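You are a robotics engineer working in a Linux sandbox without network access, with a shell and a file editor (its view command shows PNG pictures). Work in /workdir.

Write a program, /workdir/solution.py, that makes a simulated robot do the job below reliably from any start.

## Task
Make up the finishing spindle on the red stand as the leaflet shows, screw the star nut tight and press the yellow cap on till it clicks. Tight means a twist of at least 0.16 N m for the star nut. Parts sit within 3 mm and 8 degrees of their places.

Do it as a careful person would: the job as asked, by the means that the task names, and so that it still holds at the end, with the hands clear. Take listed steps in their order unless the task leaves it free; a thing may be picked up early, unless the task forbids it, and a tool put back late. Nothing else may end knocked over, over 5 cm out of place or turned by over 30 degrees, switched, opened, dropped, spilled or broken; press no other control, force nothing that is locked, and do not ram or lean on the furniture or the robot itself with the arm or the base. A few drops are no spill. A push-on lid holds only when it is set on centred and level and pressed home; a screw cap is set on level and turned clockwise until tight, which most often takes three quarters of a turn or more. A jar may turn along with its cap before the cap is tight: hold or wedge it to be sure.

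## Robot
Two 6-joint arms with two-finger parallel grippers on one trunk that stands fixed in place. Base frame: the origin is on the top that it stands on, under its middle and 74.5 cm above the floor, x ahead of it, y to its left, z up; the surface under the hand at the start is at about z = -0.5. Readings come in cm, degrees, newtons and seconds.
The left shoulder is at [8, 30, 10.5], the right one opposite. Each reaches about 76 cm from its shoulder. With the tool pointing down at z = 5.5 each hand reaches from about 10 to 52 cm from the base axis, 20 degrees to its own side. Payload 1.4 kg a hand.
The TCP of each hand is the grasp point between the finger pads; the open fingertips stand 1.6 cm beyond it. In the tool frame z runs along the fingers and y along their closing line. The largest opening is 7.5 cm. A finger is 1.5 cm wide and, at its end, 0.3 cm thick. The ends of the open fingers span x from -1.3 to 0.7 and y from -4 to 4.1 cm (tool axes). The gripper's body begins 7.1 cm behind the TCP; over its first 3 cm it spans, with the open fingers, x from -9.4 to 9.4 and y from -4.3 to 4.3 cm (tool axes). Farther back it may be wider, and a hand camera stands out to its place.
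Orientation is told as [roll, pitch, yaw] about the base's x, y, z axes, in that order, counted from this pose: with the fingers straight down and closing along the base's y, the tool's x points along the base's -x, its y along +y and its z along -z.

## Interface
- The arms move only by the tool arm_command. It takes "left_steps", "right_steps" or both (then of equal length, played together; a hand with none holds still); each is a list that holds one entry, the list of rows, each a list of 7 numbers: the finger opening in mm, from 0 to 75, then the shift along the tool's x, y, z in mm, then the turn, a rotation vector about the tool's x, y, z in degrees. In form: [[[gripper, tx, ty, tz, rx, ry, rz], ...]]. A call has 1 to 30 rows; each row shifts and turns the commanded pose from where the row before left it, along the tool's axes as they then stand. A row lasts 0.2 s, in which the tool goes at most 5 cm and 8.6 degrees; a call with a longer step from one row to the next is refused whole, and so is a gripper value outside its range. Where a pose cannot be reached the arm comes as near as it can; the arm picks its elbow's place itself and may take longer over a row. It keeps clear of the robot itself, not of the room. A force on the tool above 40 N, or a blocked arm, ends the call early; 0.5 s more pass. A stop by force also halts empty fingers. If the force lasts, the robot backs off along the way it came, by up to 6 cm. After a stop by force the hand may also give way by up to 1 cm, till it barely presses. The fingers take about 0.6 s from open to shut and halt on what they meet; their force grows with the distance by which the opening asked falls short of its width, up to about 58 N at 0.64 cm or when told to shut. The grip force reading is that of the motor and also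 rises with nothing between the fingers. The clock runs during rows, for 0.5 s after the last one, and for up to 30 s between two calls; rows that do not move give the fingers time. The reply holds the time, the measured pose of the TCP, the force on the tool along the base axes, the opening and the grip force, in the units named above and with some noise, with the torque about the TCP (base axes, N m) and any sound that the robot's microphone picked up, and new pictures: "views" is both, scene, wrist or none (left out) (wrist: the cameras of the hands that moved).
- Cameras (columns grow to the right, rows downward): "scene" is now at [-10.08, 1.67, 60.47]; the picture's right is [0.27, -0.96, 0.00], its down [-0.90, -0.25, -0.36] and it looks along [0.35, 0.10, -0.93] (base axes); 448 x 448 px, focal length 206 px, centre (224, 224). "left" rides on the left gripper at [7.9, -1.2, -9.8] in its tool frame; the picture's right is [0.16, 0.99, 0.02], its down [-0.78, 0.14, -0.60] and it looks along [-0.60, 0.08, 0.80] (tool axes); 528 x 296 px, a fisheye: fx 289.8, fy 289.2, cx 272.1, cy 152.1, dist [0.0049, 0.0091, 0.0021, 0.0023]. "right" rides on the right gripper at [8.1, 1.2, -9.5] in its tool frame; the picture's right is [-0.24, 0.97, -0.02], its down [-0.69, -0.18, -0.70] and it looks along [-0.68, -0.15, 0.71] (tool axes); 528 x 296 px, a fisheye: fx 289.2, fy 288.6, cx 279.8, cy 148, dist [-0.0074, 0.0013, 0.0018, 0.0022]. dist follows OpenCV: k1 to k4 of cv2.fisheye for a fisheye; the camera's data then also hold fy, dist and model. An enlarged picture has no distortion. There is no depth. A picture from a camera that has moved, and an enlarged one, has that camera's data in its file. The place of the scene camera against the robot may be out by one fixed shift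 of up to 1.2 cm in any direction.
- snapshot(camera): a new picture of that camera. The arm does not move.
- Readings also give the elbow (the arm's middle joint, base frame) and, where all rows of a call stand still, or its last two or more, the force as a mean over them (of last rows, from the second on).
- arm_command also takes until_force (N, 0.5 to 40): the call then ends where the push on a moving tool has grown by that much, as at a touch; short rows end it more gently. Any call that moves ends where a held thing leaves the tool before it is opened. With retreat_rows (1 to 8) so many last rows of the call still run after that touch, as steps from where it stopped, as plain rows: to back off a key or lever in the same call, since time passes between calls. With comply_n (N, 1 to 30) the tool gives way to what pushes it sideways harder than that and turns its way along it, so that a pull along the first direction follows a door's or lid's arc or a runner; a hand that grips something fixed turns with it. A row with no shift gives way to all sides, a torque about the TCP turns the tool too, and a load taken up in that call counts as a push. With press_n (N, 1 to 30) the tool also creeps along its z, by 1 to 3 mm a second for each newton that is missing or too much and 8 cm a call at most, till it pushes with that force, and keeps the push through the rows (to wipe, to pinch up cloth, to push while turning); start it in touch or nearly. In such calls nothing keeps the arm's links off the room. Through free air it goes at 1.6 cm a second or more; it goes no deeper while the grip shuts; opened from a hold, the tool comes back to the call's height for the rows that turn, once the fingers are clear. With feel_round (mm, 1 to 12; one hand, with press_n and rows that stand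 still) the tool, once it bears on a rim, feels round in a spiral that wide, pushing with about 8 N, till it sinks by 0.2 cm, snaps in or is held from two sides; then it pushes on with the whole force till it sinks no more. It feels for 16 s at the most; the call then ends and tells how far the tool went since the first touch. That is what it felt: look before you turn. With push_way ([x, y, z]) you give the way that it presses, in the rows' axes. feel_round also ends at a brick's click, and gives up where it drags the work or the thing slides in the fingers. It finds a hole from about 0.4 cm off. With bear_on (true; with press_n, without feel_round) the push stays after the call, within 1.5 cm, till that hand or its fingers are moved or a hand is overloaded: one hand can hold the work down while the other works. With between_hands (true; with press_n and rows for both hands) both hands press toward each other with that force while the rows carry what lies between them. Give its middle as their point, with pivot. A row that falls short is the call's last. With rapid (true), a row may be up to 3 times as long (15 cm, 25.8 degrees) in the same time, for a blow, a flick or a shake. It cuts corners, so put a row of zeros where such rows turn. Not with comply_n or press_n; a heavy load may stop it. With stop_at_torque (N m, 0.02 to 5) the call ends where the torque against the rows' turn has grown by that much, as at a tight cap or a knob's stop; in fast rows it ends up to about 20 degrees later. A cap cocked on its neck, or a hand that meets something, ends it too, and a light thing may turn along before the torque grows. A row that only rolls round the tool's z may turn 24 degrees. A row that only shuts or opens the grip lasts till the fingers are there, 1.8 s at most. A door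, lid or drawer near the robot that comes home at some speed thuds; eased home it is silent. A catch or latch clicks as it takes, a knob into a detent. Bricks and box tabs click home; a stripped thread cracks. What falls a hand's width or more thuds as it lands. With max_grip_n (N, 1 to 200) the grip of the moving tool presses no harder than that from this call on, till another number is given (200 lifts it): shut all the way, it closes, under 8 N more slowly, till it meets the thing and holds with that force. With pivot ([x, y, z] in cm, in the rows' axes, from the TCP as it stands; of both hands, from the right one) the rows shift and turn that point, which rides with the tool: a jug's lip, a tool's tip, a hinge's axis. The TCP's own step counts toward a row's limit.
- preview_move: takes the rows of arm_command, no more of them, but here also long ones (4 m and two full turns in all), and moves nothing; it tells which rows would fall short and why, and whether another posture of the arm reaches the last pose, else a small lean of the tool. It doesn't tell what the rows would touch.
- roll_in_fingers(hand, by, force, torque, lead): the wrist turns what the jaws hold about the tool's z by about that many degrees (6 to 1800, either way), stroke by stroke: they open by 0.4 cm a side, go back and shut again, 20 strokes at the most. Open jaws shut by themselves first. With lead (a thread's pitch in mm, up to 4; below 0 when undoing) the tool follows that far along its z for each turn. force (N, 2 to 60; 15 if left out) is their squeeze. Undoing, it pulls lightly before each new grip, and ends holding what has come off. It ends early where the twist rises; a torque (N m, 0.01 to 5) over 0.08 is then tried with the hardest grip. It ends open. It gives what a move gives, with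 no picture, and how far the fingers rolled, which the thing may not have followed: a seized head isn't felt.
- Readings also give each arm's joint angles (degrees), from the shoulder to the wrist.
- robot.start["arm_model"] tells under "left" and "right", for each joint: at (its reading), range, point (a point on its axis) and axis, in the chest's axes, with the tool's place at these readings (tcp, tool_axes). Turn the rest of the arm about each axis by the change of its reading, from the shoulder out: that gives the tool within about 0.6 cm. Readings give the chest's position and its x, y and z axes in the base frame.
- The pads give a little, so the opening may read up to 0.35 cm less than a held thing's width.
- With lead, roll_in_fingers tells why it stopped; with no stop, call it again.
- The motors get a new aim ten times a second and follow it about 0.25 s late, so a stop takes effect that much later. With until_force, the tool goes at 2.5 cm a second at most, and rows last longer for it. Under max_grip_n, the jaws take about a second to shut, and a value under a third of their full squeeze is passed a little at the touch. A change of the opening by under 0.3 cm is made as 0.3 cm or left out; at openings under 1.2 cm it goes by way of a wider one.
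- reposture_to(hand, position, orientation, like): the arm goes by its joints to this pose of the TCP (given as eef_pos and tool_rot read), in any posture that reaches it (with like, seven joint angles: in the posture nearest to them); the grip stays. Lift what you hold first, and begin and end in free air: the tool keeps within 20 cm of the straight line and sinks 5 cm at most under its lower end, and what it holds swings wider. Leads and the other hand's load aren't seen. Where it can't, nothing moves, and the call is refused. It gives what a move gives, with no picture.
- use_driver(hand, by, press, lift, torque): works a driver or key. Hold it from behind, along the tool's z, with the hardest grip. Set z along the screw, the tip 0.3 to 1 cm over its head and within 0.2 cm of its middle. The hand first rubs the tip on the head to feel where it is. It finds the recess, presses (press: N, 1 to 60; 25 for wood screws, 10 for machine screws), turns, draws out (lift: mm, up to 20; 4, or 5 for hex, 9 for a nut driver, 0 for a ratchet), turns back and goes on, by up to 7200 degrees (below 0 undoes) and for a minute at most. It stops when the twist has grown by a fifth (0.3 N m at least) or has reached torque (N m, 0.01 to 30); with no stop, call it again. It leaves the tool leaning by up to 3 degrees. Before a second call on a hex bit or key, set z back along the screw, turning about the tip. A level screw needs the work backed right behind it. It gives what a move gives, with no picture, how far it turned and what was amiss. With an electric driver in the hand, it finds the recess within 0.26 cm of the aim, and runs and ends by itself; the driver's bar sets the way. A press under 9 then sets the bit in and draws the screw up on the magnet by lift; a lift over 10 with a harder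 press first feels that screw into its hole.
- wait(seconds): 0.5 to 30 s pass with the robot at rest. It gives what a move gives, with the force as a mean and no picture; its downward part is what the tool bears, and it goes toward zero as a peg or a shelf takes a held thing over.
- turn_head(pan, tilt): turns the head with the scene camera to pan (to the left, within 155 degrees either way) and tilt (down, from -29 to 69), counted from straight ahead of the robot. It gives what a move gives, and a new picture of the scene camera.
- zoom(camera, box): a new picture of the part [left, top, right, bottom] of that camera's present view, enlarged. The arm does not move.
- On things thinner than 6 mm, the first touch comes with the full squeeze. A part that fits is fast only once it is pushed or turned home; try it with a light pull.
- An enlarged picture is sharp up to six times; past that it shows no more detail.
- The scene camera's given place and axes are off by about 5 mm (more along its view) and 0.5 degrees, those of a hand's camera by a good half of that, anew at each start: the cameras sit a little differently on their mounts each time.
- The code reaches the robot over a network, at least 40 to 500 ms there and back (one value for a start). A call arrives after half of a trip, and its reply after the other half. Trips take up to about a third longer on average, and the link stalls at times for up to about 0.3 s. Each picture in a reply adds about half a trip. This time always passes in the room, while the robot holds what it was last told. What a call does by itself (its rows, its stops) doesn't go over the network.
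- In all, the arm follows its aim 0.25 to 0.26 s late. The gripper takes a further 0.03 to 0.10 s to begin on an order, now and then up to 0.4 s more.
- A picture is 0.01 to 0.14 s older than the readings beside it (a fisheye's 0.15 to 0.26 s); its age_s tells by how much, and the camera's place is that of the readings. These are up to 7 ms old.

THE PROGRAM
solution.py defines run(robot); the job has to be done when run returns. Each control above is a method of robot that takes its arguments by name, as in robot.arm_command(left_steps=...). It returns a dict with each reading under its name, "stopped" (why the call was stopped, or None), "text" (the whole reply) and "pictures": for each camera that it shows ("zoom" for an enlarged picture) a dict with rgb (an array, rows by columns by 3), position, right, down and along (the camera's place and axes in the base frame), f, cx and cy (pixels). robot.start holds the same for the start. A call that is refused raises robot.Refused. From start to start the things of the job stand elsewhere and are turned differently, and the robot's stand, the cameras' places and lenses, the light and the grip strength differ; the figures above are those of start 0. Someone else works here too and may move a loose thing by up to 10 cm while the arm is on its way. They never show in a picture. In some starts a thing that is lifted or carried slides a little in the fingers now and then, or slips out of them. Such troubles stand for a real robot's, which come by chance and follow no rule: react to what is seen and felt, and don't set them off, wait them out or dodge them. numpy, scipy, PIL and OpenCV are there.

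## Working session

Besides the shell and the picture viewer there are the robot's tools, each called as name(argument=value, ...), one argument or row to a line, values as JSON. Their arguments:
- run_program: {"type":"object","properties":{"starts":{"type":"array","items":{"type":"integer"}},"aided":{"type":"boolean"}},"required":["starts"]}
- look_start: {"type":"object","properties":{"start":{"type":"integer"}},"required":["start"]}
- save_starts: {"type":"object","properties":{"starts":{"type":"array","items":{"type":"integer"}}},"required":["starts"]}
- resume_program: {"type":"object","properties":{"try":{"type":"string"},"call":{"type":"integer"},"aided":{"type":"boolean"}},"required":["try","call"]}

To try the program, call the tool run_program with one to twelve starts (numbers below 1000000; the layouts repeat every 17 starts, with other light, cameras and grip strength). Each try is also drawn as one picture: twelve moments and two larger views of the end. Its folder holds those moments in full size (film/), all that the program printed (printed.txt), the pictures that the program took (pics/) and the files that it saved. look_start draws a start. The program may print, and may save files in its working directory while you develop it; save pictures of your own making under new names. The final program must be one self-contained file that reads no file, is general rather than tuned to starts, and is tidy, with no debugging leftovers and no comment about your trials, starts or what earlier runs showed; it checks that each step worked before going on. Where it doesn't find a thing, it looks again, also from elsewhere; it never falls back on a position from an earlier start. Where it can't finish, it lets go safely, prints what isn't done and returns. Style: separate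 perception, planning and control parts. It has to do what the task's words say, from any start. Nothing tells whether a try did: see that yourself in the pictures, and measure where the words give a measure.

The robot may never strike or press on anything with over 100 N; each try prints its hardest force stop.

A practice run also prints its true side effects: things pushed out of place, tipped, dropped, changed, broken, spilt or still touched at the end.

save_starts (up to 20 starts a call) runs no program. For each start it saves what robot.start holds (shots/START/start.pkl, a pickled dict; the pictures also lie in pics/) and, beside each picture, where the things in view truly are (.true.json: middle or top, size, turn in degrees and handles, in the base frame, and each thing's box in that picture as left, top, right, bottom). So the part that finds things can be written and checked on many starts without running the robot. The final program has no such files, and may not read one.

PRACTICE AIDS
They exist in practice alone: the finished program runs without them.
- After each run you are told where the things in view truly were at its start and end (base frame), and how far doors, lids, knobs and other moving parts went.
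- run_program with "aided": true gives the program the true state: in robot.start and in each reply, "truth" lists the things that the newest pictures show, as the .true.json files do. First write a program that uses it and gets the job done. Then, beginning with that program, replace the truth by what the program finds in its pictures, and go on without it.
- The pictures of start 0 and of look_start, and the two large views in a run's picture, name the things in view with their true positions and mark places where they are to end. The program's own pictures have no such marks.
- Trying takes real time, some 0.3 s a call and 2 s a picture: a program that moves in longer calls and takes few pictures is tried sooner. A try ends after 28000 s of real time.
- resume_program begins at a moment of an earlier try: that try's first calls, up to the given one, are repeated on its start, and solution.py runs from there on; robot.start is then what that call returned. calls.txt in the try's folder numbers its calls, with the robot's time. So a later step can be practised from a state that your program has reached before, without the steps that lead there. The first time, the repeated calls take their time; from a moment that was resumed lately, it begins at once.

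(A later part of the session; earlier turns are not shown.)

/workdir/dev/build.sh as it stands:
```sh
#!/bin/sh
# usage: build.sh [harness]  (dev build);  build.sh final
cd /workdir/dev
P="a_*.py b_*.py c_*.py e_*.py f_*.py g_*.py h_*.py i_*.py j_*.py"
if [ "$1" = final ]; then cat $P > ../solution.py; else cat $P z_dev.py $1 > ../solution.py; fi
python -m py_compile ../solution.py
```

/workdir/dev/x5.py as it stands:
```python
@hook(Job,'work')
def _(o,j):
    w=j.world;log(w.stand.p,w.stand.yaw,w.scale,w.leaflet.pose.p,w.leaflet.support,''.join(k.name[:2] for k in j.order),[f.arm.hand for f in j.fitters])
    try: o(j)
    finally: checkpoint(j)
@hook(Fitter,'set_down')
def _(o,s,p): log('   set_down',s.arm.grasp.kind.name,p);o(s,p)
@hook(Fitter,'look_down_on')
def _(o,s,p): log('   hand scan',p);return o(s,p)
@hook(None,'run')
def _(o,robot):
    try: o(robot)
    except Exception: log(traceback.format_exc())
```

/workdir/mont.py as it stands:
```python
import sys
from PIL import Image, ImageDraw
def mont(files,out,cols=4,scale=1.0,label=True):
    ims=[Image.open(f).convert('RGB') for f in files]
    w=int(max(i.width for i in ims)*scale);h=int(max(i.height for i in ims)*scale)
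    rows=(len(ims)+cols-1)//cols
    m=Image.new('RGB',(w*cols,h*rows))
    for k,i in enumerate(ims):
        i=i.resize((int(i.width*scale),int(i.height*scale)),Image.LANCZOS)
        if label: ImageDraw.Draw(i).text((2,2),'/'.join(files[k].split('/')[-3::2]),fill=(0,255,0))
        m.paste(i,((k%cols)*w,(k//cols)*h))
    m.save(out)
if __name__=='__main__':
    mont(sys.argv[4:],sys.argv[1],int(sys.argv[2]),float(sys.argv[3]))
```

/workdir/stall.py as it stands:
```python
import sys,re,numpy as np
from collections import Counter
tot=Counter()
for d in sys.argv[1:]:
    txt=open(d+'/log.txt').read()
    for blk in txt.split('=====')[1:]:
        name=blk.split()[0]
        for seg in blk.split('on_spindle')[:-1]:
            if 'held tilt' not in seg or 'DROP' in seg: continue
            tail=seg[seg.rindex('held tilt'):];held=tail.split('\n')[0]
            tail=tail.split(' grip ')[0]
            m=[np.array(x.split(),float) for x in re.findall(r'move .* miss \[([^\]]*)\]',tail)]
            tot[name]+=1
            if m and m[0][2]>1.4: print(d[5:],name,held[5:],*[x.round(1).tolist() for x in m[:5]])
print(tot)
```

```bash
cd /workdir; python ls.py runs/04[3-5]_*;  ./sl runs/044_start305 'on spindle' 0 25
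```

```text
#303 |sho395 toppled NONE mvR20 set_down R4 h0.1 DONE
#305 h14.5/24 h0.4
#309 |sta1020 L0 hNone hand8 [the star nut is nowhere to be seen.] h0.4 T0.02 T0.4 h-0.5 |thr1664 hand2 toppled NONE mvL9 set_down L1 h0.8 (413 snap) h0.7 DONE
 sight 1 on spindle [ 0.02 -0.15 14.52] lean [ 15.63 -17.55] sup 0.60 like 0.59
 on_spindle flange 14.5/24
 r grip #5 t185 [ 31.68 -34.75 35.56] miss [0. 0. 0.] g 6.61
 r swing #7 t189 [ 26.31 -20.53 23.69] miss [ 0.17 -0.16 -0.69] g 6.61
 sight 2 #8 off [ 0.02 0.05 -0.06] lean [ 15.17 -18.18] yaw 4.1 (-0.9) sup 0.60
 r move #9 t193 [ 26.72 -20.67 18.52] miss [0.13 0.17 0.2 ] g 6.61
 r settle #10 t194 [ 26.59 -20.84 18.43] miss [-0. -0.01 0.11] g 6.61
 r grip #11 t195 [ 26.49 -20.89 18.29] miss [-0.11 -0.06 -0.03] g 4.69
 r move #12 t199 [ 26.02 -20.32 18.97] miss [-0.15 -0.01 -0.13] g 4.69
 r move #13 t200 [ 26.02 -20.3 16.23] miss [-0.14 0.02 -0.16] g 4.69
 r move #14 t204 [ 25.74 -20.47 15.98] miss [-0.02 0.05 -0.02] g 4.65
 r move #15 t206 [ 25.75 -20.5 13.06] miss [-0.01 0.01 0.54] g 4.65
 r move #16 t208 [ 25.77 -20.47 9.26] miss [0.01 0.04 0.23] g 4.65
 r move #17 t210 [ 25.76 -20.44 5.87] miss [-0. 0.07 0.32] g 4.65
 r grip #18 t211 [ 25.89 -20.38 6.06] miss [0.13 0.13 0.51] g 6.58
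 r move #19 t213 [ 25.94 -20.45 15.68] miss [ 0.18 0.06 -0.32] g 6.58
 r move #20 t216 [ 25.81 -20.54 24.27] miss [-0.14 -0.11 0.06] g 6.58
 r grip #22 t217 [ 25.74 -20.53 24.24] miss [0. 0. 0.] g 6.58
 r move #23 t218 [ 25.73 -20.55 25.18] miss [-0.02 -0.03 -0.06] g 6.58
 r move #24 t220 [ 26.08 -20.41 24.55] miss [-0.07 -0.04 0.17] g 6.58
 r swing #26 t224 [ 31.87 -34.54 35.47] miss [-0.12 0.04 0.19] g 6.58
 sight 3 on spindle [-0.11 0.04 0.36] lean [-0.48 -0.15] sup 0.72 like 0.72
 on_spindle flange 0.4
```

```bash
cd /workdir; grep -n "on spindle" runs/045_start309/log.txt;  ./sl runs/045_start309 'on spindle' 12 1; python mont.py pics/m.png 5 0.7 $(grep "on spindle" runs/045_start309/log.txt | awk '{printf "runs/045_start309/s%03d.jpg ",$2}')
```

```text
43:    sight 13 on spindle [-0.16 -0.08 -0.07] lean [ 0.55 -0.47] sup 0.28 like 0.28
69:    sight 14 on spindle [ 0.22 -0.06  0.38] lean [-0.04 -0.45] sup 0.56 like 0.56
247:    sight 17 on spindle [ 0.11 -0.08 -0.47] lean [ 0.24 -0.4 ] sup 0.57 like 0.57
320:    sight 36 on spindle [-0.01 -0.16  0.77] lean [ 0.58 -0.23] sup 0.78 like 0.78
339:    sight 38 on spindle [-0.06 -0.17  0.67] lean [ 0.41 -0.1 ] sup 0.79 like 0.79
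 held tilt 34.0 twist -0.6 tip [0.25 0.03 0.76] roll 0.9
 l move #28 t1059 [25.85 12.2 25.14] miss [0.08 0.06 0.06] g 3.85
 l settle #33 t1064 [25.73 12.18 25.05] miss [-0.04 0.03 -0.04] g 3.85
 l move #34 t1067 [25.72 12.13 22.48] miss [-0.05 -0.01 0.19] g 3.85
 sight 11 #35 off [ 0.04 -0.01 -0.01] lean [-0.32 -0.06] yaw -42.3 (0.4) sup 0.50
 sight 12 #35 off [ 0.04 -0.01 -0.01] lean [-0.32 -0.06] yaw -42.3 (0.4) sup 0.50
 held tilt 33.8 twist -0.1 tip [0.22 0.02 0.76] roll 0.9
 l move #36 t1069 [25.73 12.11 21.39] miss [-0.04 -0.03 0.05] g 3.85
 l grip #37 t1070 [25.83 12.06 21.51] miss [ 0.06 -0.08 0.18] g 5.74
 l move #38 t1072 [25.83 12.06 21.51] miss [ 0.06 -0.08 0.18] g 5.74
 l move #39 t1074 [25.85 12.09 26.09] miss [ 0.08 -0.05 -0. ] g 5.74
 l swing #41 t1079 [31.72 34.65 35.34] miss [-0.27 0.07 0.06] g 5.74
 sight 13 on spindle [-0.16 -0.08 -0.07] lean [ 0.55 -0.47] sup 0.28 like 0.28
 on_spindle star nut None
```

View /workdir/pics/m.png

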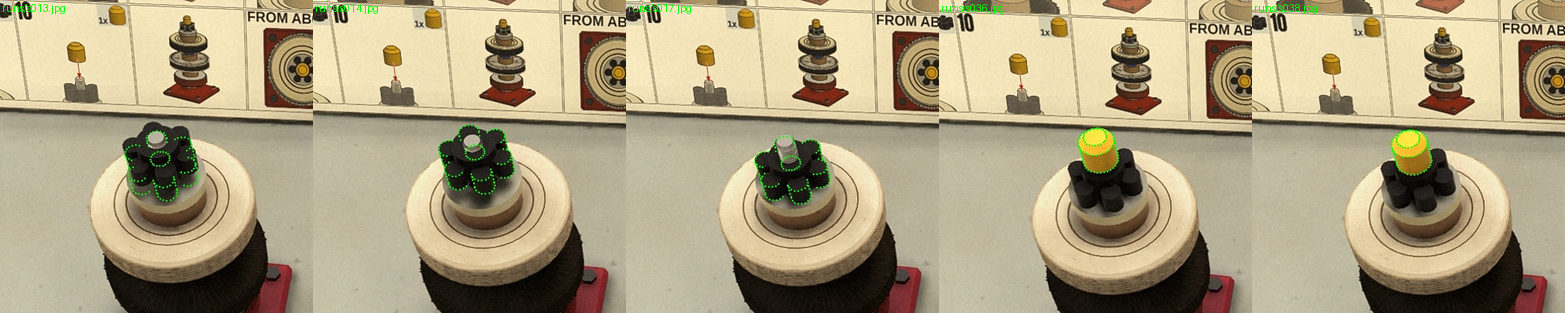

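```bash
cd /workdir; dev/build.sh x5.py
```

```text
(no output)
```

run_program(
  starts=[408,409,410,411,412,413,414,415,416,204,302,419],
)

```text
start 408: the program ran to its end; ended at 1241 s after 628 calls; force stops 0; side effects: none; picture: runs/046_start408/film.png
truly, at the start (base frame, cm): spindle flange middle [44.7, 37.1, -0.1], turned 48.0 degrees; scouring drum middle [-1.9, 17.0, 1.3], turned 95.0 degrees; short spacer middle [8.1, 14.9, 0.2], turned -50.0 degrees; bristle wheel middle [69.5, 25.7, 1.3], turned -54.0 degrees; long spacer middle [29.1, 31.2, 0.6], turned 152.0 degrees; calico mop middle [-12.7, -1.2, 1.3], turned -101.0 degrees; spindle flange middle [41.5, 2.8, -0.1], turned -140.0 degrees; star nut middle [32.1, 2.6, 0.5], turned -118.0 degrees; spindle leaflet middle [40.5, -13.8, 13.4], turned -170.0 degrees; valet box leaflet middle [37.9, -49.1, 13.4], turned 16.0 degrees
truly, at the end (base frame, cm): spindle flange middle [30.8, 14.0, 2.7], turned 51.0 degrees; scouring drum middle [30.8, 14.0, 4.9], turned -114.0 degrees; bristle wheel middle [30.8, 14.1, 9.8], turned -55.0 degrees; long spacer middle [30.8, 14.0, 12.6], turned 99.0 degrees; calico mop middle [30.8, 14.0, 15.5], turned -55.0 degrees; spindle flange middle [30.9, 14.1, 17.6], turned -177.0 degrees; star nut middle [30.8, 14.0, 19.0], turned -63.0 degrees; thread cap middle [30.8, 14.0, 21.2], turned -35.0 degrees; spindle leaflet middle [40.5, -13.8, 13.4], turned -170.0 degrees; valet box leaflet middle [37.9, -49.1, 13.4], turned 16.0 degrees

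start 409: the program ran to its end; ended at 1148 s after 623 calls; force stops 0; side effects: none; picture: runs/046_start409/film.png
truly, at the start (base frame, cm): spindle flange middle [47.2, 22.3, 0.1], turned -164.0 degrees; scouring drum middle [19.5, -25.4, 1.6], turned 175.0 degrees; short spacer middle [15.3, 22.3, 0.4], turned 17.0 degrees; bristle wheel middle [25.7, -49.4, 1.6], turned -74.0 degrees; long spacer middle [11.5, -8.4, 0.8], turned 55.0 degrees; calico mop middle [18.9, 37.1, 1.6], turned -89.0 degrees; spindle flange middle [33.1, -21.9, 0.1], turned 42.0 degrees; star nut middle [36.5, 20.0, 0.7], turned 122.0 degrees; thread cap middle [28.6, 11.3, 0.7], turned -34.0 degrees; spindle leaflet middle [57.5, -5.9, 13.0], turned -86.0 degrees; burnishing wax tin middle [59.6, -53.8, 2.7], turned -147.0 degrees; sandal footbed middle [43.0, 70.5, 2.8], turned -6.0 degrees
truly, at the end (base frame, cm): spindle flange middle [25.5, -4.5, 3.0], turned 154.0 degrees; scouring drum middle [25.5, -4.4, 5.3], turned -156.0 degrees; bristle wheel middle [25.5, -4.4, 10.4], turned 25.0 degrees; calico mop middle [25.5, -4.4, 16.2], turned 144.0 degrees; spindle flange middle [25.5, -4.4, 18.4], turned 77.0 degrees; star nut middle [25.5, -4.4, 19.9], turned 70.0 degrees; thread cap middle [25.5, -4.4, 22.1], turned -55.0 degrees

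start 410: the program ran to its end; ended at 1201 s after 639 calls; force stops 0; side effects: none; picture: runs/046_start410/film.png
truly, at the start (base frame, cm): spindle flange middle [26.8, -0.7, 0.0], turned -159.0 degrees; scouring drum middle [15.8, -49.9, 1.5], turned 103.0 degrees; short spacer middle [25.2, -38.6, 0.3], turned -122.0 degrees; bristle wheel middle [36.8, -52.1, 1.5], turned 141.0 degrees; long spacer middle [20.0, 14.1, 0.7], turned -60.0 degrees; calico mop middle [39.0, 19.8, 1.5], turned -144.0 degrees; spindle flange middle [21.3, -9.6, 0.0], turned 117.0 degrees; star nut middle [40.0, -12.3, 0.6], turned 67.0 degrees; thread cap middle [12.3, -1.1, 0.6], turned 93.0 degrees; spindle leaflet middle [57.8, -10.8, 12.0], turned -76.0 degrees; sandal footbed middle [30.7, 55.2, 2.4], turned 5.0 degrees; jute platform middle [29.7, 66.2, 1.5], turned 5.0 degrees; parts board middle [30.9, 66.3, 1.3], turned -85.0 degrees; sole cement tin middle [77.8, 40.7, 4.8], turned 152.0 degrees
truly, at the end (base frame, cm): scouring drum middle [25.6, -20.5, 5.3], turned -146.0 degrees; bristle wheel middle [25.5, -20.5, 10.4], turned 154.0 degrees; calico mop middle [25.5, -20.5, 16.4], turned 154.0 degrees; spindle flange middle [25.5, -20.6, 18.7], turned 171.0 degrees; star nut middle [25.5, -20.5, 20.1], turned 129.0 degrees; thread cap middle [25.5, -20.5, 22.4], turned 27.0 degrees; sandal footbed middle [30.7, 55.2, 2.4], turned 5.0 degrees; spindle leaflet middle [57.8, -10.8, 12.0], turned -76.0 degrees

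start 411: the program ran to its end; ended at 1146 s after 644 calls; force stops 0; side effects: none; picture: runs/046_start411/film.png
truly, at the start (base frame, cm): spindle flange middle [14.4, 11.5, -0.3], turned -82.0 degrees; scouring drum middle [14.7, -7.6, 1.1], turned -62.0 degrees; short spacer middle [37.2, 21.5, -0.1], turned -72.0 degrees; bristle wheel middle [14.1, 54.7, 1.1], turned -75.0 degrees; long spacer middle [25.3, 27.2, 0.3], turned -38.0 degrees; calico mop middle [29.7, -31.8, 1.1], turned -121.0 degrees; spindle flange middle [31.2, -8.8, -0.3], turned -137.0 degrees; star nut middle [32.8, -0.8, 0.2], turned 54.0 degrees; thread cap middle [31.5, 38.3, 0.2], turned 164.0 degrees; spindle leaflet middle [58.4, 19.2, 12.5], turned -93.0 degrees; burnishing wax tin middle [55.2, -39.5, 2.2], turned -132.0 degrees; oddments tray middle [13.5, -62.0, 0.4], turned -129.0 degrees
truly, at the end (base frame, cm): scouring drum middle [26.6, 11.9, 4.7], turned -36.0 degrees; short spacer middle [26.6, 11.9, 7.1], turned -103.0 degrees; bristle wheel middle [26.6, 11.9, 9.6], turned -157.0 degrees; long spacer middle [26.5, 11.8, 12.4], turned -11.0 degrees; calico mop middle [26.6, 11.9, 15.2], turned -37.0 degrees; spindle flange middle [26.6, 11.8, 17.4], turned -113.0 degrees; star nut middle [26.6, 11.9, 18.8], turned 126.0 degrees; thread cap middle [26.6, 11.9, 21.0], turned 103.0 degrees; spindle leaflet middle [58.4, 19.2, 12.5], turned -93.0 degrees; burnishing wax tin middle [55.2, -39.5, 2.2], turned -132.0 degrees

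start 412: the program ran to its end; ended at 1066 s after 638 calls; force stops 0; side effects: none; picture: runs/046_start412/film.png
truly, at the start (base frame, cm): spindle flange middle [38.4, -10.2, 0.3], turned -120.0 degrees; scouring drum middle [36.6, -48.5, 1.8], turned -94.0 degrees; short spacer middle [12.4, -50.5, 0.6], turned 146.0 degrees; bristle wheel middle [27.9, 17.7, 1.8], turned 1.0 degrees; long spacer middle [36.4, -17.9, 1.0], turned 82.0 degrees; calico mop middle [16.8, -62.5, 1.8], turned 35.0 degrees; spindle flange middle [35.8, -34.6, 0.3], turned -179.0 degrees; star nut middle [15.2, 7.6, 0.9], turned -66.0 degrees; thread cap middle [27.2, -1.5, 0.9], turned -46.0 degrees; spindle leaflet middle [56.1, -16.3, 14.2], turned -91.0 degrees; sandal footbed middle [39.2, 56.0, 2.8], turned -2.0 degrees; jute platform middle [39.7, 67.8, 1.9], turned -2.0 degrees; parts board middle [40.9, 67.7, 1.7], turned -92.0 degrees; burnishing wax tin middle [65.2, -63.1, 2.7], turned -122.0 degrees
truly, at the end (base frame, cm): spindle flange middle [26.0, -20.2, 18.6], turned -82.0 degrees; scouring drum middle [26.0, -20.2, 5.5], turned -32.0 degrees; bristle wheel middle [26.1, -20.2, 10.5], turned -92.0 degrees; calico mop middle [26.1, -20.2, 16.4], turned 88.0 degrees; star nut middle [26.0, -20.2, 20.1], turned -95.0 degrees; thread cap middle [26.0, -20.2, 22.3], turned -50.0 degrees; spindle leaflet middle [56.1, -16.3, 14.2], turned -91.0 degrees; sandal footbed middle [39.2, 56.0, 2.8], turned -2.0 degrees

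start 413: the program ran to its end; ended at 1038 s after 597 calls; force stops 0; side effects: none; picture: runs/046_start413/film.png
truly, at the start (base frame, cm): spindle flange middle [29.4, 16.0, -0.3], turned -117.0 degrees; scouring drum middle [16.6, -18.2, 1.1], turned 147.0 degrees; short spacer middle [38.3, 3.2, 0.0], turned 30.0 degrees; bristle wheel middle [38.9, -48.4, 1.1], turned -119.0 degrees; long spacer middle [30.5, -27.1, 0.4], turned -43.0 degrees; calico mop middle [29.1, 32.1, 1.1], turned -6.0 degrees; spindle flange middle [9.8, -9.1, -0.3], turned 32.0 degrees; star nut middle [41.6, -21.3, 0.3], turned 107.0 degrees; thread cap middle [8.2, 9.8, 0.3], turned -66.0 degrees; spindle leaflet middle [58.4, 0.0, 11.6], turned -94.0 degrees; sandal footbed middle [30.8, 65.5, 2.4], turned 4.0 degrees; sole cement tin middle [76.2, 54.4, 4.5], turned 73.0 degrees
truly, at the end (base frame, cm): spindle flange middle [26.8, -11.6, 2.5], turned -59.0 degrees; scouring drum middle [26.8, -11.6, 4.6], turned 155.0 degrees; short spacer middle [26.8, -11.7, 7.0], turned 8.0 degrees; bristle wheel middle [26.7, -11.7, 9.5], turned -26.0 degrees; calico mop middle [26.7, -11.7, 15.0], turned -86.0 degrees; spindle flange middle [26.8, -11.7, 17.2], turned -32.0 degrees; star nut middle [26.7, -11.6, 18.5], turned -37.0 degrees; thread cap middle [26.7, -11.6, 20.7], turned -124.0 degrees

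start 414: the program ran to its end; ended at 1017 s after 614 calls; force stops 0; side effects: none; picture: runs/046_start414/film.png
truly, at the start (base frame, cm): spindle flange middle [21.7, -0.1, -0.4], turned 127.0 degrees; scouring drum middle [11.0, 15.1, 1.1], turned -63.0 degrees; short spacer middle [32.7, 30.9, -0.1], turned -92.0 degrees; bristle wheel middle [43.6, -54.9, 1.1], turned 56.0 degrees; long spacer middle [30.1, 12.2, 0.3], turned 30.0 degrees; calico mop middle [48.4, -33.1, 1.1], turned 177.0 degrees; spindle flange middle [37.7, -13.8, -0.4], turned 129.0 degrees; star nut middle [29.7, 21.7, 0.2], turned 102.0 degrees; thread cap middle [42.6, -19.9, 0.2], turned -67.0 degrees; spindle leaflet middle [56.1, -4.6, 11.5], turned -91.0 degrees; sandal footbed middle [21.0, 62.7, 2.0], turned -16.0 degrees; burnishing wax tin middle [68.2, -61.1, 2.0], turned -153.0 degrees; sole cement tin middle [79.3, 48.4, 4.6], turned 80.0 degrees
truly, at the end (base frame, cm): scouring drum middle [24.6, -11.6, 4.9], turned -85.0 degrees; short spacer middle [24.6, -11.6, 7.5], turned -174.0 degrees; bristle wheel middle [24.6, -11.6, 10.0], turned 155.0 degrees; long spacer middle [24.6, -11.6, 13.0], turned 12.0 degrees; calico mop middle [24.6, -11.6, 16.0], turned -85.0 degrees; spindle flange middle [24.7, -11.6, 18.3], turned 148.0 degrees; star nut middle [24.6, -11.6, 19.7], turned -175.0 degrees; thread cap middle [24.6, -11.6, 22.0], turned -36.0 degrees; sandal footbed middle [21.0, 62.7, 2.0], turned -16.0 degrees

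start 415: the program ran to its end; ended at 1012 s after 637 calls; force stops 0; side effects: none; picture: runs/046_start415/film.png
truly, at the start (base frame, cm): spindle flange middle [28.4, 22.8, -0.6], turned 51.0 degrees; scouring drum middle [8.3, -13.9, 0.9], turned -34.0 degrees; short spacer middle [26.1, -2.9, -0.3], turned 73.0 degrees; bristle wheel middle [33.4, 54.1, 0.9], turned 117.0 degrees; long spacer middle [31.0, 37.4, 0.1], turned 122.0 degrees; calico mop middle [32.4, -14.4, 0.9], turned 32.0 degrees; spindle flange middle [36.5, 0.7, -0.6], turned 21.0 degrees; star nut middle [16.9, 2.7, 0.0], turned -111.0 degrees; thread cap middle [23.1, 34.7, 0.0], turned 27.0 degrees; spindle leaflet middle [59.7, 15.8, 12.2], turned -106.0 degrees; burnishing wax tin middle [65.7, -46.8, 2.1], turned -134.0 degrees
truly, at the end (base frame, cm): spindle flange middle [28.4, 10.9, 2.3], turned 59.0 degrees; scouring drum middle [28.4, 10.9, 4.5], turned 25.0 degrees; bristle wheel middle [28.3, 10.9, 9.5], turned 25.0 degrees; long spacer middle [28.3, 10.8, 12.4], turned 64.0 degrees; calico mop middle [28.4, 10.9, 15.3], turned 25.0 degrees; spindle flange middle [28.3, 10.9, 17.5], turned 38.0 degrees; star nut middle [28.4, 10.9, 18.9], turned 136.0 degrees; thread cap middle [28.4, 10.9, 21.1], turned -70.0 degrees; spindle leaflet middle [59.7, 15.8, 12.2], turned -106.0 degrees

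start 416: the program ran to its end; ended at 1217 s after 666 calls; force stops 0; side effects: none; picture: runs/046_start416/film.png
truly, at the start (base frame, cm): spindle flange middle [29.2, 10.6, 0.1], turned -155.0 degrees; scouring drum middle [30.3, -54.7, 1.6], turned -59.0 degrees; short spacer middle [13.4, -23.6, 0.4], turned -166.0 degrees; bristle wheel middle [24.4, 37.4, 1.6], turned -35.0 degrees; long spacer middle [16.4, 4.7, 0.8], turned -21.0 degrees; calico mop middle [31.8, -36.4, 1.6], turned 51.0 degrees; spindle flange middle [30.7, -23.0, 0.1], turned 117.0 degrees; star nut middle [32.8, 1.1, 0.7], turned 81.0 degrees; thread cap middle [12.0, 11.8, 0.7], turned 90.0 degrees; spindle leaflet middle [55.6, -3.9, 12.4], turned -102.0 degrees; sandal footbed middle [43.4, 61.0, 2.8], turned 11.0 degrees; burnishing wax tin middle [58.5, -57.3, 2.7], turned -135.0 degrees; jute platform middle [41.0, 72.8, 1.8], turned 11.0 degrees
truly, at the end (base frame, cm): spindle flange middle [26.1, -9.0, 3.1], turned 170.0 degrees; scouring drum middle [26.0, -8.9, 5.4], turned 26.0 degrees; bristle wheel middle [26.1, -8.9, 10.5], turned -154.0 degrees; calico mop middle [26.1, -9.0, 16.4], turned 146.0 degrees; spindle flange middle [26.1, -9.0, 18.6], turned 157.0 degrees; star nut middle [26.1, -8.9, 20.1], turned 161.0 degrees; thread cap middle [26.1, -8.9, 22.4], turned 46.0 degrees; sandal footbed middle [43.4, 61.0, 2.8], turned 11.0 degrees

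start 204: the program ran to its end; ended at 1370 s after 691 calls; force stops 0; side effects: none; picture: runs/046_start204/film.png
truly, at the start (base frame, cm): spindle flange middle [44.7, 37.1, -0.1], turned 48.0 degrees; scouring drum middle [-1.9, 17.0, 1.3], turned 95.0 degrees; short spacer middle [8.1, 14.9, 0.2], turned -50.0 degrees; bristle wheel middle [69.5, 25.7, 1.3], turned -54.0 degrees; long spacer middle [29.1, 31.2, 0.6], turned 152.0 degrees; calico mop middle [-12.7, -1.2, 1.3], turned -101.0 degrees; spindle flange middle [41.5, 2.8, -0.1], turned -140.0 degrees; star nut middle [32.1, 2.6, 0.5], turned -118.0 degrees; thread cap middle [21.7, 3.6, 0.5], turned -61.0 degrees; spindle leaflet middle [40.5, -13.8, 13.4], turned -170.0 degrees; valet box leaflet middle [37.9, -49.1, 13.4], turned 16.0 degrees
truly, at the end (base frame, cm): spindle flange middle [30.8, 14.0, 17.6], turned -5.0 degrees; scouring drum middle [30.8, 14.0, 4.9], turned -115.0 degrees; bristle wheel middle [30.8, 14.0, 9.8], turned -55.0 degrees; long spacer middle [30.8, 14.0, 12.6], turned 94.0 degrees; calico mop middle [30.8, 14.0, 15.5], turned -55.0 degrees; spindle flange middle [30.8, 14.0, 2.7], turned -153.0 degrees; star nut middle [30.8, 14.0, 19.0], turned -63.0 degrees; thread cap middle [30.8, 14.0, 21.2], turned -32.0 degrees; spindle leaflet middle [40.5, -13.8, 13.4], turned -170.0 degrees; valet box leaflet middle [37.9, -49.1, 13.4], turned 16.0 degrees

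start 302: the program ran to its end; ended at 1338 s after 698 calls; force stops 0; side effects: none; picture: runs/046_start302/film.png
truly, at the start (base frame, cm): spindle flange middle [7.0, 11.5, 0.1], turned 122.0 degrees; scouring drum middle [29.6, -29.6, 1.5], turned -107.0 degrees; short spacer middle [24.2, -5.5, 0.4], turned -162.0 degrees; bristle wheel middle [32.7, 29.1, 1.5], turned -31.0 degrees; long spacer middle [28.5, -3.2, 0.8], turned 60.0 degrees; calico mop middle [5.3, -50.3, 1.5], turned 114.0 degrees; spindle flange middle [26.7, -53.9, 0.1], turned 46.0 degrees; star nut middle [25.4, 7.8, 0.7], turned 49.0 degrees; thread cap middle [7.3, -8.5, 0.7], turned -131.0 degrees; spindle leaflet middle [50.3, -21.7, 12.9], turned -93.0 degrees; sandal footbed middle [23.6, 58.4, 2.4], turned -15.0 degrees; burnishing wax tin middle [53.4, -64.1, 2.8], turned -115.0 degrees; jute platform middle [26.5, 68.8, 1.5], turned -15.0 degrees; parts board middle [27.6, 68.4, 1.3], turned -105.0 degrees; valet box leaflet middle [81.3, -15.5, 12.9], turned 77.0 degrees
truly, at the end (base frame, cm): spindle flange middle [19.8, -16.5, 18.4], turned 42.0 degrees; scouring drum middle [19.8, -16.6, 5.3], turned -31.0 degrees; bristle wheel middle [19.8, -16.6, 10.3], turned -91.0 degrees; calico mop middle [19.8, -16.5, 16.2], turned -150.0 degrees; star nut middle [19.8, -16.6, 19.9], turned 113.0 degrees; thread cap middle [19.8, -16.6, 22.1], turned -131.0 degrees; spindle leaflet middle [50.3, -21.7, 12.9], turned -93.0 degrees; sandal footbed middle [23.6, 58.4, 2.4], turned -15.0 degrees

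start 419: the program ran to its end; ended at 1384 s after 840 calls; force stops 0; side effects: none; picture: runs/046_start419/film.png
truly, at the start (base frame, cm): spindle flange middle [36.9, 15.6, -0.1], turned -109.0 degrees; scouring drum middle [25.7, -26.7, 1.3], turned 179.0 degrees; short spacer middle [11.0, -18.0, 0.1], turned -36.0 degrees; bristle wheel middle [39.4, 37.0, 1.3], turned -61.0 degrees; long spacer middle [29.7, 39.3, 0.5], turned -57.0 degrees; calico mop middle [23.1, -43.6, 1.3], turned 167.0 degrees; spindle flange middle [35.6, -11.0, -0.1], turned -19.0 degrees; star nut middle [25.3, 25.1, 0.4], turned -81.0 degrees; thread cap middle [13.7, 1.6, 0.4], turned 8.0 degrees; spindle leaflet middle [55.2, -14.6, 11.8], turned -83.0 degrees; burnishing wax tin middle [60.3, -51.4, 2.2], turned -123.0 degrees; sandal footbed middle [43.6, 70.2, 2.4], turned -6.0 degrees
truly, at the end (base frame, cm): spindle flange middle [25.0, -5.3, 2.8], turned -155.0 degrees; scouring drum middle [25.0, -5.2, 5.1], turned -96.0 degrees; bristle wheel middle [25.0, -5.3, 10.3], turned -157.0 degrees; long spacer middle [25.0, -5.3, 13.2], turned -141.0 degrees; calico mop middle [25.0, -5.3, 16.2], turned -155.0 degrees; spindle flange middle [25.0, -5.3, 18.5], turned -78.0 degrees; star nut middle [25.0, -5.3, 20.0], turned -31.0 degrees; thread cap middle [25.0, -5.3, 22.3], turned -20.0 degrees; spindle leaflet middle [55.2, -14.6, 11.8], turned -83.0 degrees
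```

```bash
cd /workdir; python ls.py runs/046_*; python stall.py runs/046_* | cut -c1-200
```

```text
#204 mvL6 set_down |fla130 L7 [the flange is not where it was seen.] hNone L8 h0.5 |sco220 p6 L20 mvL1 set_down L4 h0.1 |sho351 L3 h0.0 |bri416 L6 h0.3 |lon480 L3 h0.3 |cal535 L5 h0.2 |fla617 hand L0 h0.1 |sta703 L7 h1.2 T0.05 T0.81 h0.2 |thr1267 L1 h0.6 (684 snap) h0.5 DONE
#302 |fla118 R15 p9 h0.6 |sco194 R17 mvR0 set_down L4 h0.1 |sho318 L5 h-0.0 |bri384 L4 h0.4 |lon452 L3 h0.3 |cal514 p1 R9 h0.1 |fla634 p2 R3 h0.0 |sta694 R2 h1.3 T0.05 T0.58 h0.2 |thr1251 R6 h0.7 (691 snap) h0.7 DONE
#408 mvL6 [the short spacer is not where it was seen.] |fla103 L7 h0.3 |sco175 L12 h0.1 |sho251 L5 h-0.0 |bri318 L5 h0.4 |lon381 L3 h0.1 |cal440 L5 h0.1 |fla522 L1 h0.1 |sta575 L7 h1.3 T0.01 T0.87 h0.2 |thr1148 L1 h0.7 (621 snap) h0.5 DONE
#409 mvL1 |fla108 L5 h0.3 |sco177 L3 h0.1 |sho249 R6 h0.4 |bri319 R2 h0.4 |lon389 L3 h0.2 |cal449 L13 mvL2 h0.2 |fla516 R0 h0.0 |sta564 L0 h1.2 T0.08 T0.68 h0.2 |thr1062 L1 h0.9 (616 snap) h0.8 DONE
#410 |fla116 R17 h0.3 |sco192 R19 h0.0 |sho254 R13 p3 h0.1 |bri315 R11 h0.3 |lon373 R4 h0.2 |cal433 R7 h0.1 |fla494 p1 R13 mvL1 h0.1 |sta559 R5 h1.5 T0.02 T0.61 h0.2 |thr1115 R6 h0.6 (632 snap) h0.5 DONE
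#411 |fla103 R6 [the flange is not where it was seen.] hNone R9 h0.1 |sco197 R5 h0.0 |sho265 L4 h-0.1 |bri319 L7 h0.4 |lon387 R3 p4 h0.1 |cal464 R2 h0.1 |fla522 L0 h0.0 |sta572 R1 h1.0 T0.09 T0.58 h0.1 |thr1063 L1 h0.6 (637 snap) h0.5 DONE
#412 mvR0 set_down |fla145 R15 p3 h0.4 |sco210 R17 h0.0 |sho276 R10 h0.0 |bri334 R15 h0.3 |lon396 R4 h0.1 |cal450 R12 h0.1 |fla500 R3 h0.0 |sta550 R3 h1.2 T0.08 T0.62 h0.2 |thr988 R4 h0.8 (631 snap) h0.7 DONE
#413 |fla103 L5 [the flange is not in the fingers.] h0.4 |sco166 L3 h0.0 |sho235 L3 h0.0 |bri297 R4 h0.3 |lon357 R3 h0.2 |cal409 L1 h0.1 |fla465 R1 h0.1 |sta518 R1 h1.1 T0.05 T0.62 h0.1 |thr948 R1 h0.7 (590 snap) h0.6 DONE
#414 |fla95 L6 h0.6 |sco161 R9 h0.1 |sho224 L3 h0.1 |bri281 R4 h0.4 |lon343 R2 h0.2 |cal397 R3 h0.1 |fla449 L2 h0.1 |sta498 R1 h1.1 T0.06 T0.73 h0.1 |thr950 R2 h0.9 (607 snap) h0.9 DONE
#415 |fla90 R7 [the flange is not where it was seen.] hNone R7 h0.7 |sco195 L7 h0.2 |sho257 R3 h0.3 |bri315 L4 h0.4 |lon371 L2 h0.2 |cal419 L2 h0.2 |fla472 R0 h0.0 |sta524 L0 h1.0 T0.15 T0.47 h0.1 |thr935 L2 h0.9 (630 snap) h0.9 DONE
#416 p p1 mvR22 |fla105 L6 h0.5 |sco178 R5 h0.1 |sho244 p4 NONE p2 mvR22 set_down L3 h0.1 |bri365 L4 h0.4 |lon433 R2 h0.2 |cal493 R2 h0.2 |fla548 R0 h0.1 |sta594 L4 h1.3 T0.08 T0.73 h0.2 |thr1124 R2 h0.8 (659 snap) h0.7 DONE
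#419 |fla91 L5 h0.5 |sco154 R5 h0.1 |sho214 L15 h0.0 |bri278 L3 h0.4 |lon359 L2 h0.3 |cal414 R3 h0.1 |fla467 R7 h0.1 |sta515 R2 [SLIP] hNone L0 (428 thud) hNone L0 h1.4 T0.14 T0.86 hNone hand8 [the star nut is nowhere to be seen.] h0.2 |thr1302 R1 h0.7 (833 snap) h0.5 DONE
046_start408 long tilt 37.3 twist 0.0 tip [-0.1 -0.   0.5] roll 0.2 [-0.1, 0.0, 2.1] [-0.1, -0.1, 0.8] [0.0, -0.1, 0.0] [-0.0, -0.1, 1.0]
046_start412 flange tilt 41.7 twist 0.0 tip [0.4  0.02 0.38] roll -0.5 [0.1, 0.1, 1.6] [0.2, 0.2, 1.4] [0.1, 0.0, 0.3] [0.1, 0.1, 0.5] [0.1, 0.1, 0.6]
Counter({'flange': 24, 'star': 14, 'scouring': 12, 'short': 12, 'bristle': 12, 'long': 12, 'calico': 12, 'thread': 12})
```

```bash
cd /workdir && ls && ls dev && wc -l dev/[a-j]_*.py && cat dev/build.sh && grep -n "on spindle" runs/046_start419/log.txt | head -40
```

```text
__pycache__
bias.py
dev
ls.py
ls.sh
mont.py
pics
rel.py
runs
shots
sl
solution.py
stall.py
start0
a_geometry.py
b_fitting.py
base0.py
build.sh
c_shapes.py
d_arm.py
d_body.py
d_body2.py
d_body3.py
d_body4.py
d_body5.py
d_body6.py
d_body7.py
d_cal.py
d_cov.py
d_dims.py
d_dims2.py
d_err.py
d_finger.py
d_hand.py
d_job.py
d_lay.py
d_m.py
d_n1.py
d_n2.py
d_p1.py
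d_p2.py
d_p3.py
d_p4.py
d_p5.py
d_p6.py
d_p7.py
d_r.py
d_s1.py
d_s2.py
d_s3.py
d_sights.py
d_stand.py
d_t1.py
d_t10.py
d_t11.py
d_t12.py
d_t2.py
d_t3.py
d_t4.py
d_t5.py
d_t6.py
d_t7.py
d_t8.py
d_t9.py
d_tip.py
d_util.py
e_world.py
ed.py
f_sight.py
f_survey.py
final_v1.txt
g_planning.py
h_control.py
i_job.py
j_job.py
kin0.py
s1.pkl
tipobs.pkl
x1.py
x2.py
x3.py
x4.py
x5.py
x6.py
x7.py
x8.py
x9.py
x_arm.py
x_base.py
z_dev.py
   233 dev/a_geometry.py
   249 dev/b_fitting.py
   131 dev/c_shapes.py
    16 dev/d_arm.py
    16 dev/d_body.py
    17 dev/d_body2.py
     9 dev/d_body3.py
    26 dev/d_body4.py
    35 dev/d_body5.py
    35 dev/d_body6.py
    35 dev/d_body7.py
    21 dev/d_cal.py
    19 dev/d_cov.py
    39 dev/d_dims.py
    28 dev/d_dims2.py
    29 dev/d_err.py
    42 dev/d_finger.py
    14 dev/d_hand.py
    13 dev/d_job.py
     4 dev/d_lay.py
    15 dev/d_m.py
    17 dev/d_n1.py
     9 dev/d_n2.py
    24 dev/d_p1.py
    10 dev/d_p2.py
    12 dev/d_p3.py
     5 dev/d_p4.py
     7 dev/d_p5.py
     6 dev/d_p6.py
    13 dev/d_p7.py
    17 dev/d_r.py
    17 dev/d_s1.py
    25 dev/d_s2.py
    25 dev/d_s3.py
    16 dev/d_sights.py
    40 dev/d_stand.py
    13 dev/d_t1.py
    20 dev/d_t10.py
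     9 dev/d_t11.py
    11 dev/d_t12.py
     9 dev/d_t2.py
    11 dev/d_t3.py
    18 dev/d_t4.py
    11 dev/d_t5.py
    10 dev/d_t6.py
    12 dev/d_t7.py
     7 dev/d_t8.py
    21 dev/d_t9.py
    34 dev/d_tip.py
    33 dev/d_util.py
   151 dev/e_world.py
    39 dev/f_sight.py
   186 dev/f_survey.py
   319 dev/g_planning.py
   223 dev/h_control.py
   353 dev/i_job.py
   271 dev/j_job.py
  3030 total
#!/bin/sh
# usage: build.sh [harness]  (dev build);  build.sh final
cd /workdir/dev
P="a_*.py b_*.py c_*.py e_*.py f_*.py g_*.py h_*.py i_*.py j_*.py"
if [ "$1" = final ]; then cat $P > ../solution.py; else cat $P z_dev.py $1 > ../solution.py; fi
python -m py_compile ../solution.py
126:    sight 48 on spindle [-0.23 -0.02  0.49] lean [-0.55 -0.2 ] sup 0.72 like 0.72
173:    sight 60 on spindle [ 0.03 -0.    0.12] lean [-0.64 -0.12] sup 0.73 like 0.73
222:    sight 74 on spindle [ 0.07 -0.1   0.04] lean [-0.81 -0.03] sup 0.65 like 0.65
284:    sight 91 on spindle [-0.25  0.01  0.39] lean [-0.57 -0.21] sup 0.56 like 0.56
331:    sight 105 on spindle [-0.14 -0.05  0.27] lean [-1.07 -0.04] sup 0.70 like 0.70
375:    sight 117 on spindle [-0.09 -0.07  0.14] lean [-0.45 -0.1 ] sup 0.69 like 0.69
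416:    sight 128 on spindle [-0.17 -0.09  0.14] lean [-0.38 -0.24] sup 0.69 like 0.69
444:    sight 135 on spindle [-0.29 -0.18  1.83] lean [0.72 1.63] sup 0.13 like -0.02
501:    sight 148 on spindle [-0.33  0.01 -0.43] lean [-4.16 -0.92] sup 0.09 like -0.01
543:    sight 161 on spindle [-0.11 -0.07  1.4 ] lean [-0.65 -0.18] sup 0.67 like 0.67
749:    sight 164 on spindle [-0.27  0.28 -0.11] lean [1.53 0.76] sup 0.25 like 0.25
774:    sight 165 on spindle [-0.13 -0.06  0.22] lean [-0.62 -0.17] sup 0.63 like 0.63
821:    sight 179 on spindle [-0.18 -0.03  0.66] lean [ 0.24 -0.4 ] sup 0.81 like 0.81
840:    sight 181 on spindle [-0.16 -0.06  0.5 ] lean [ 0.26 -0.33] sup 0.82 like 0.82
```

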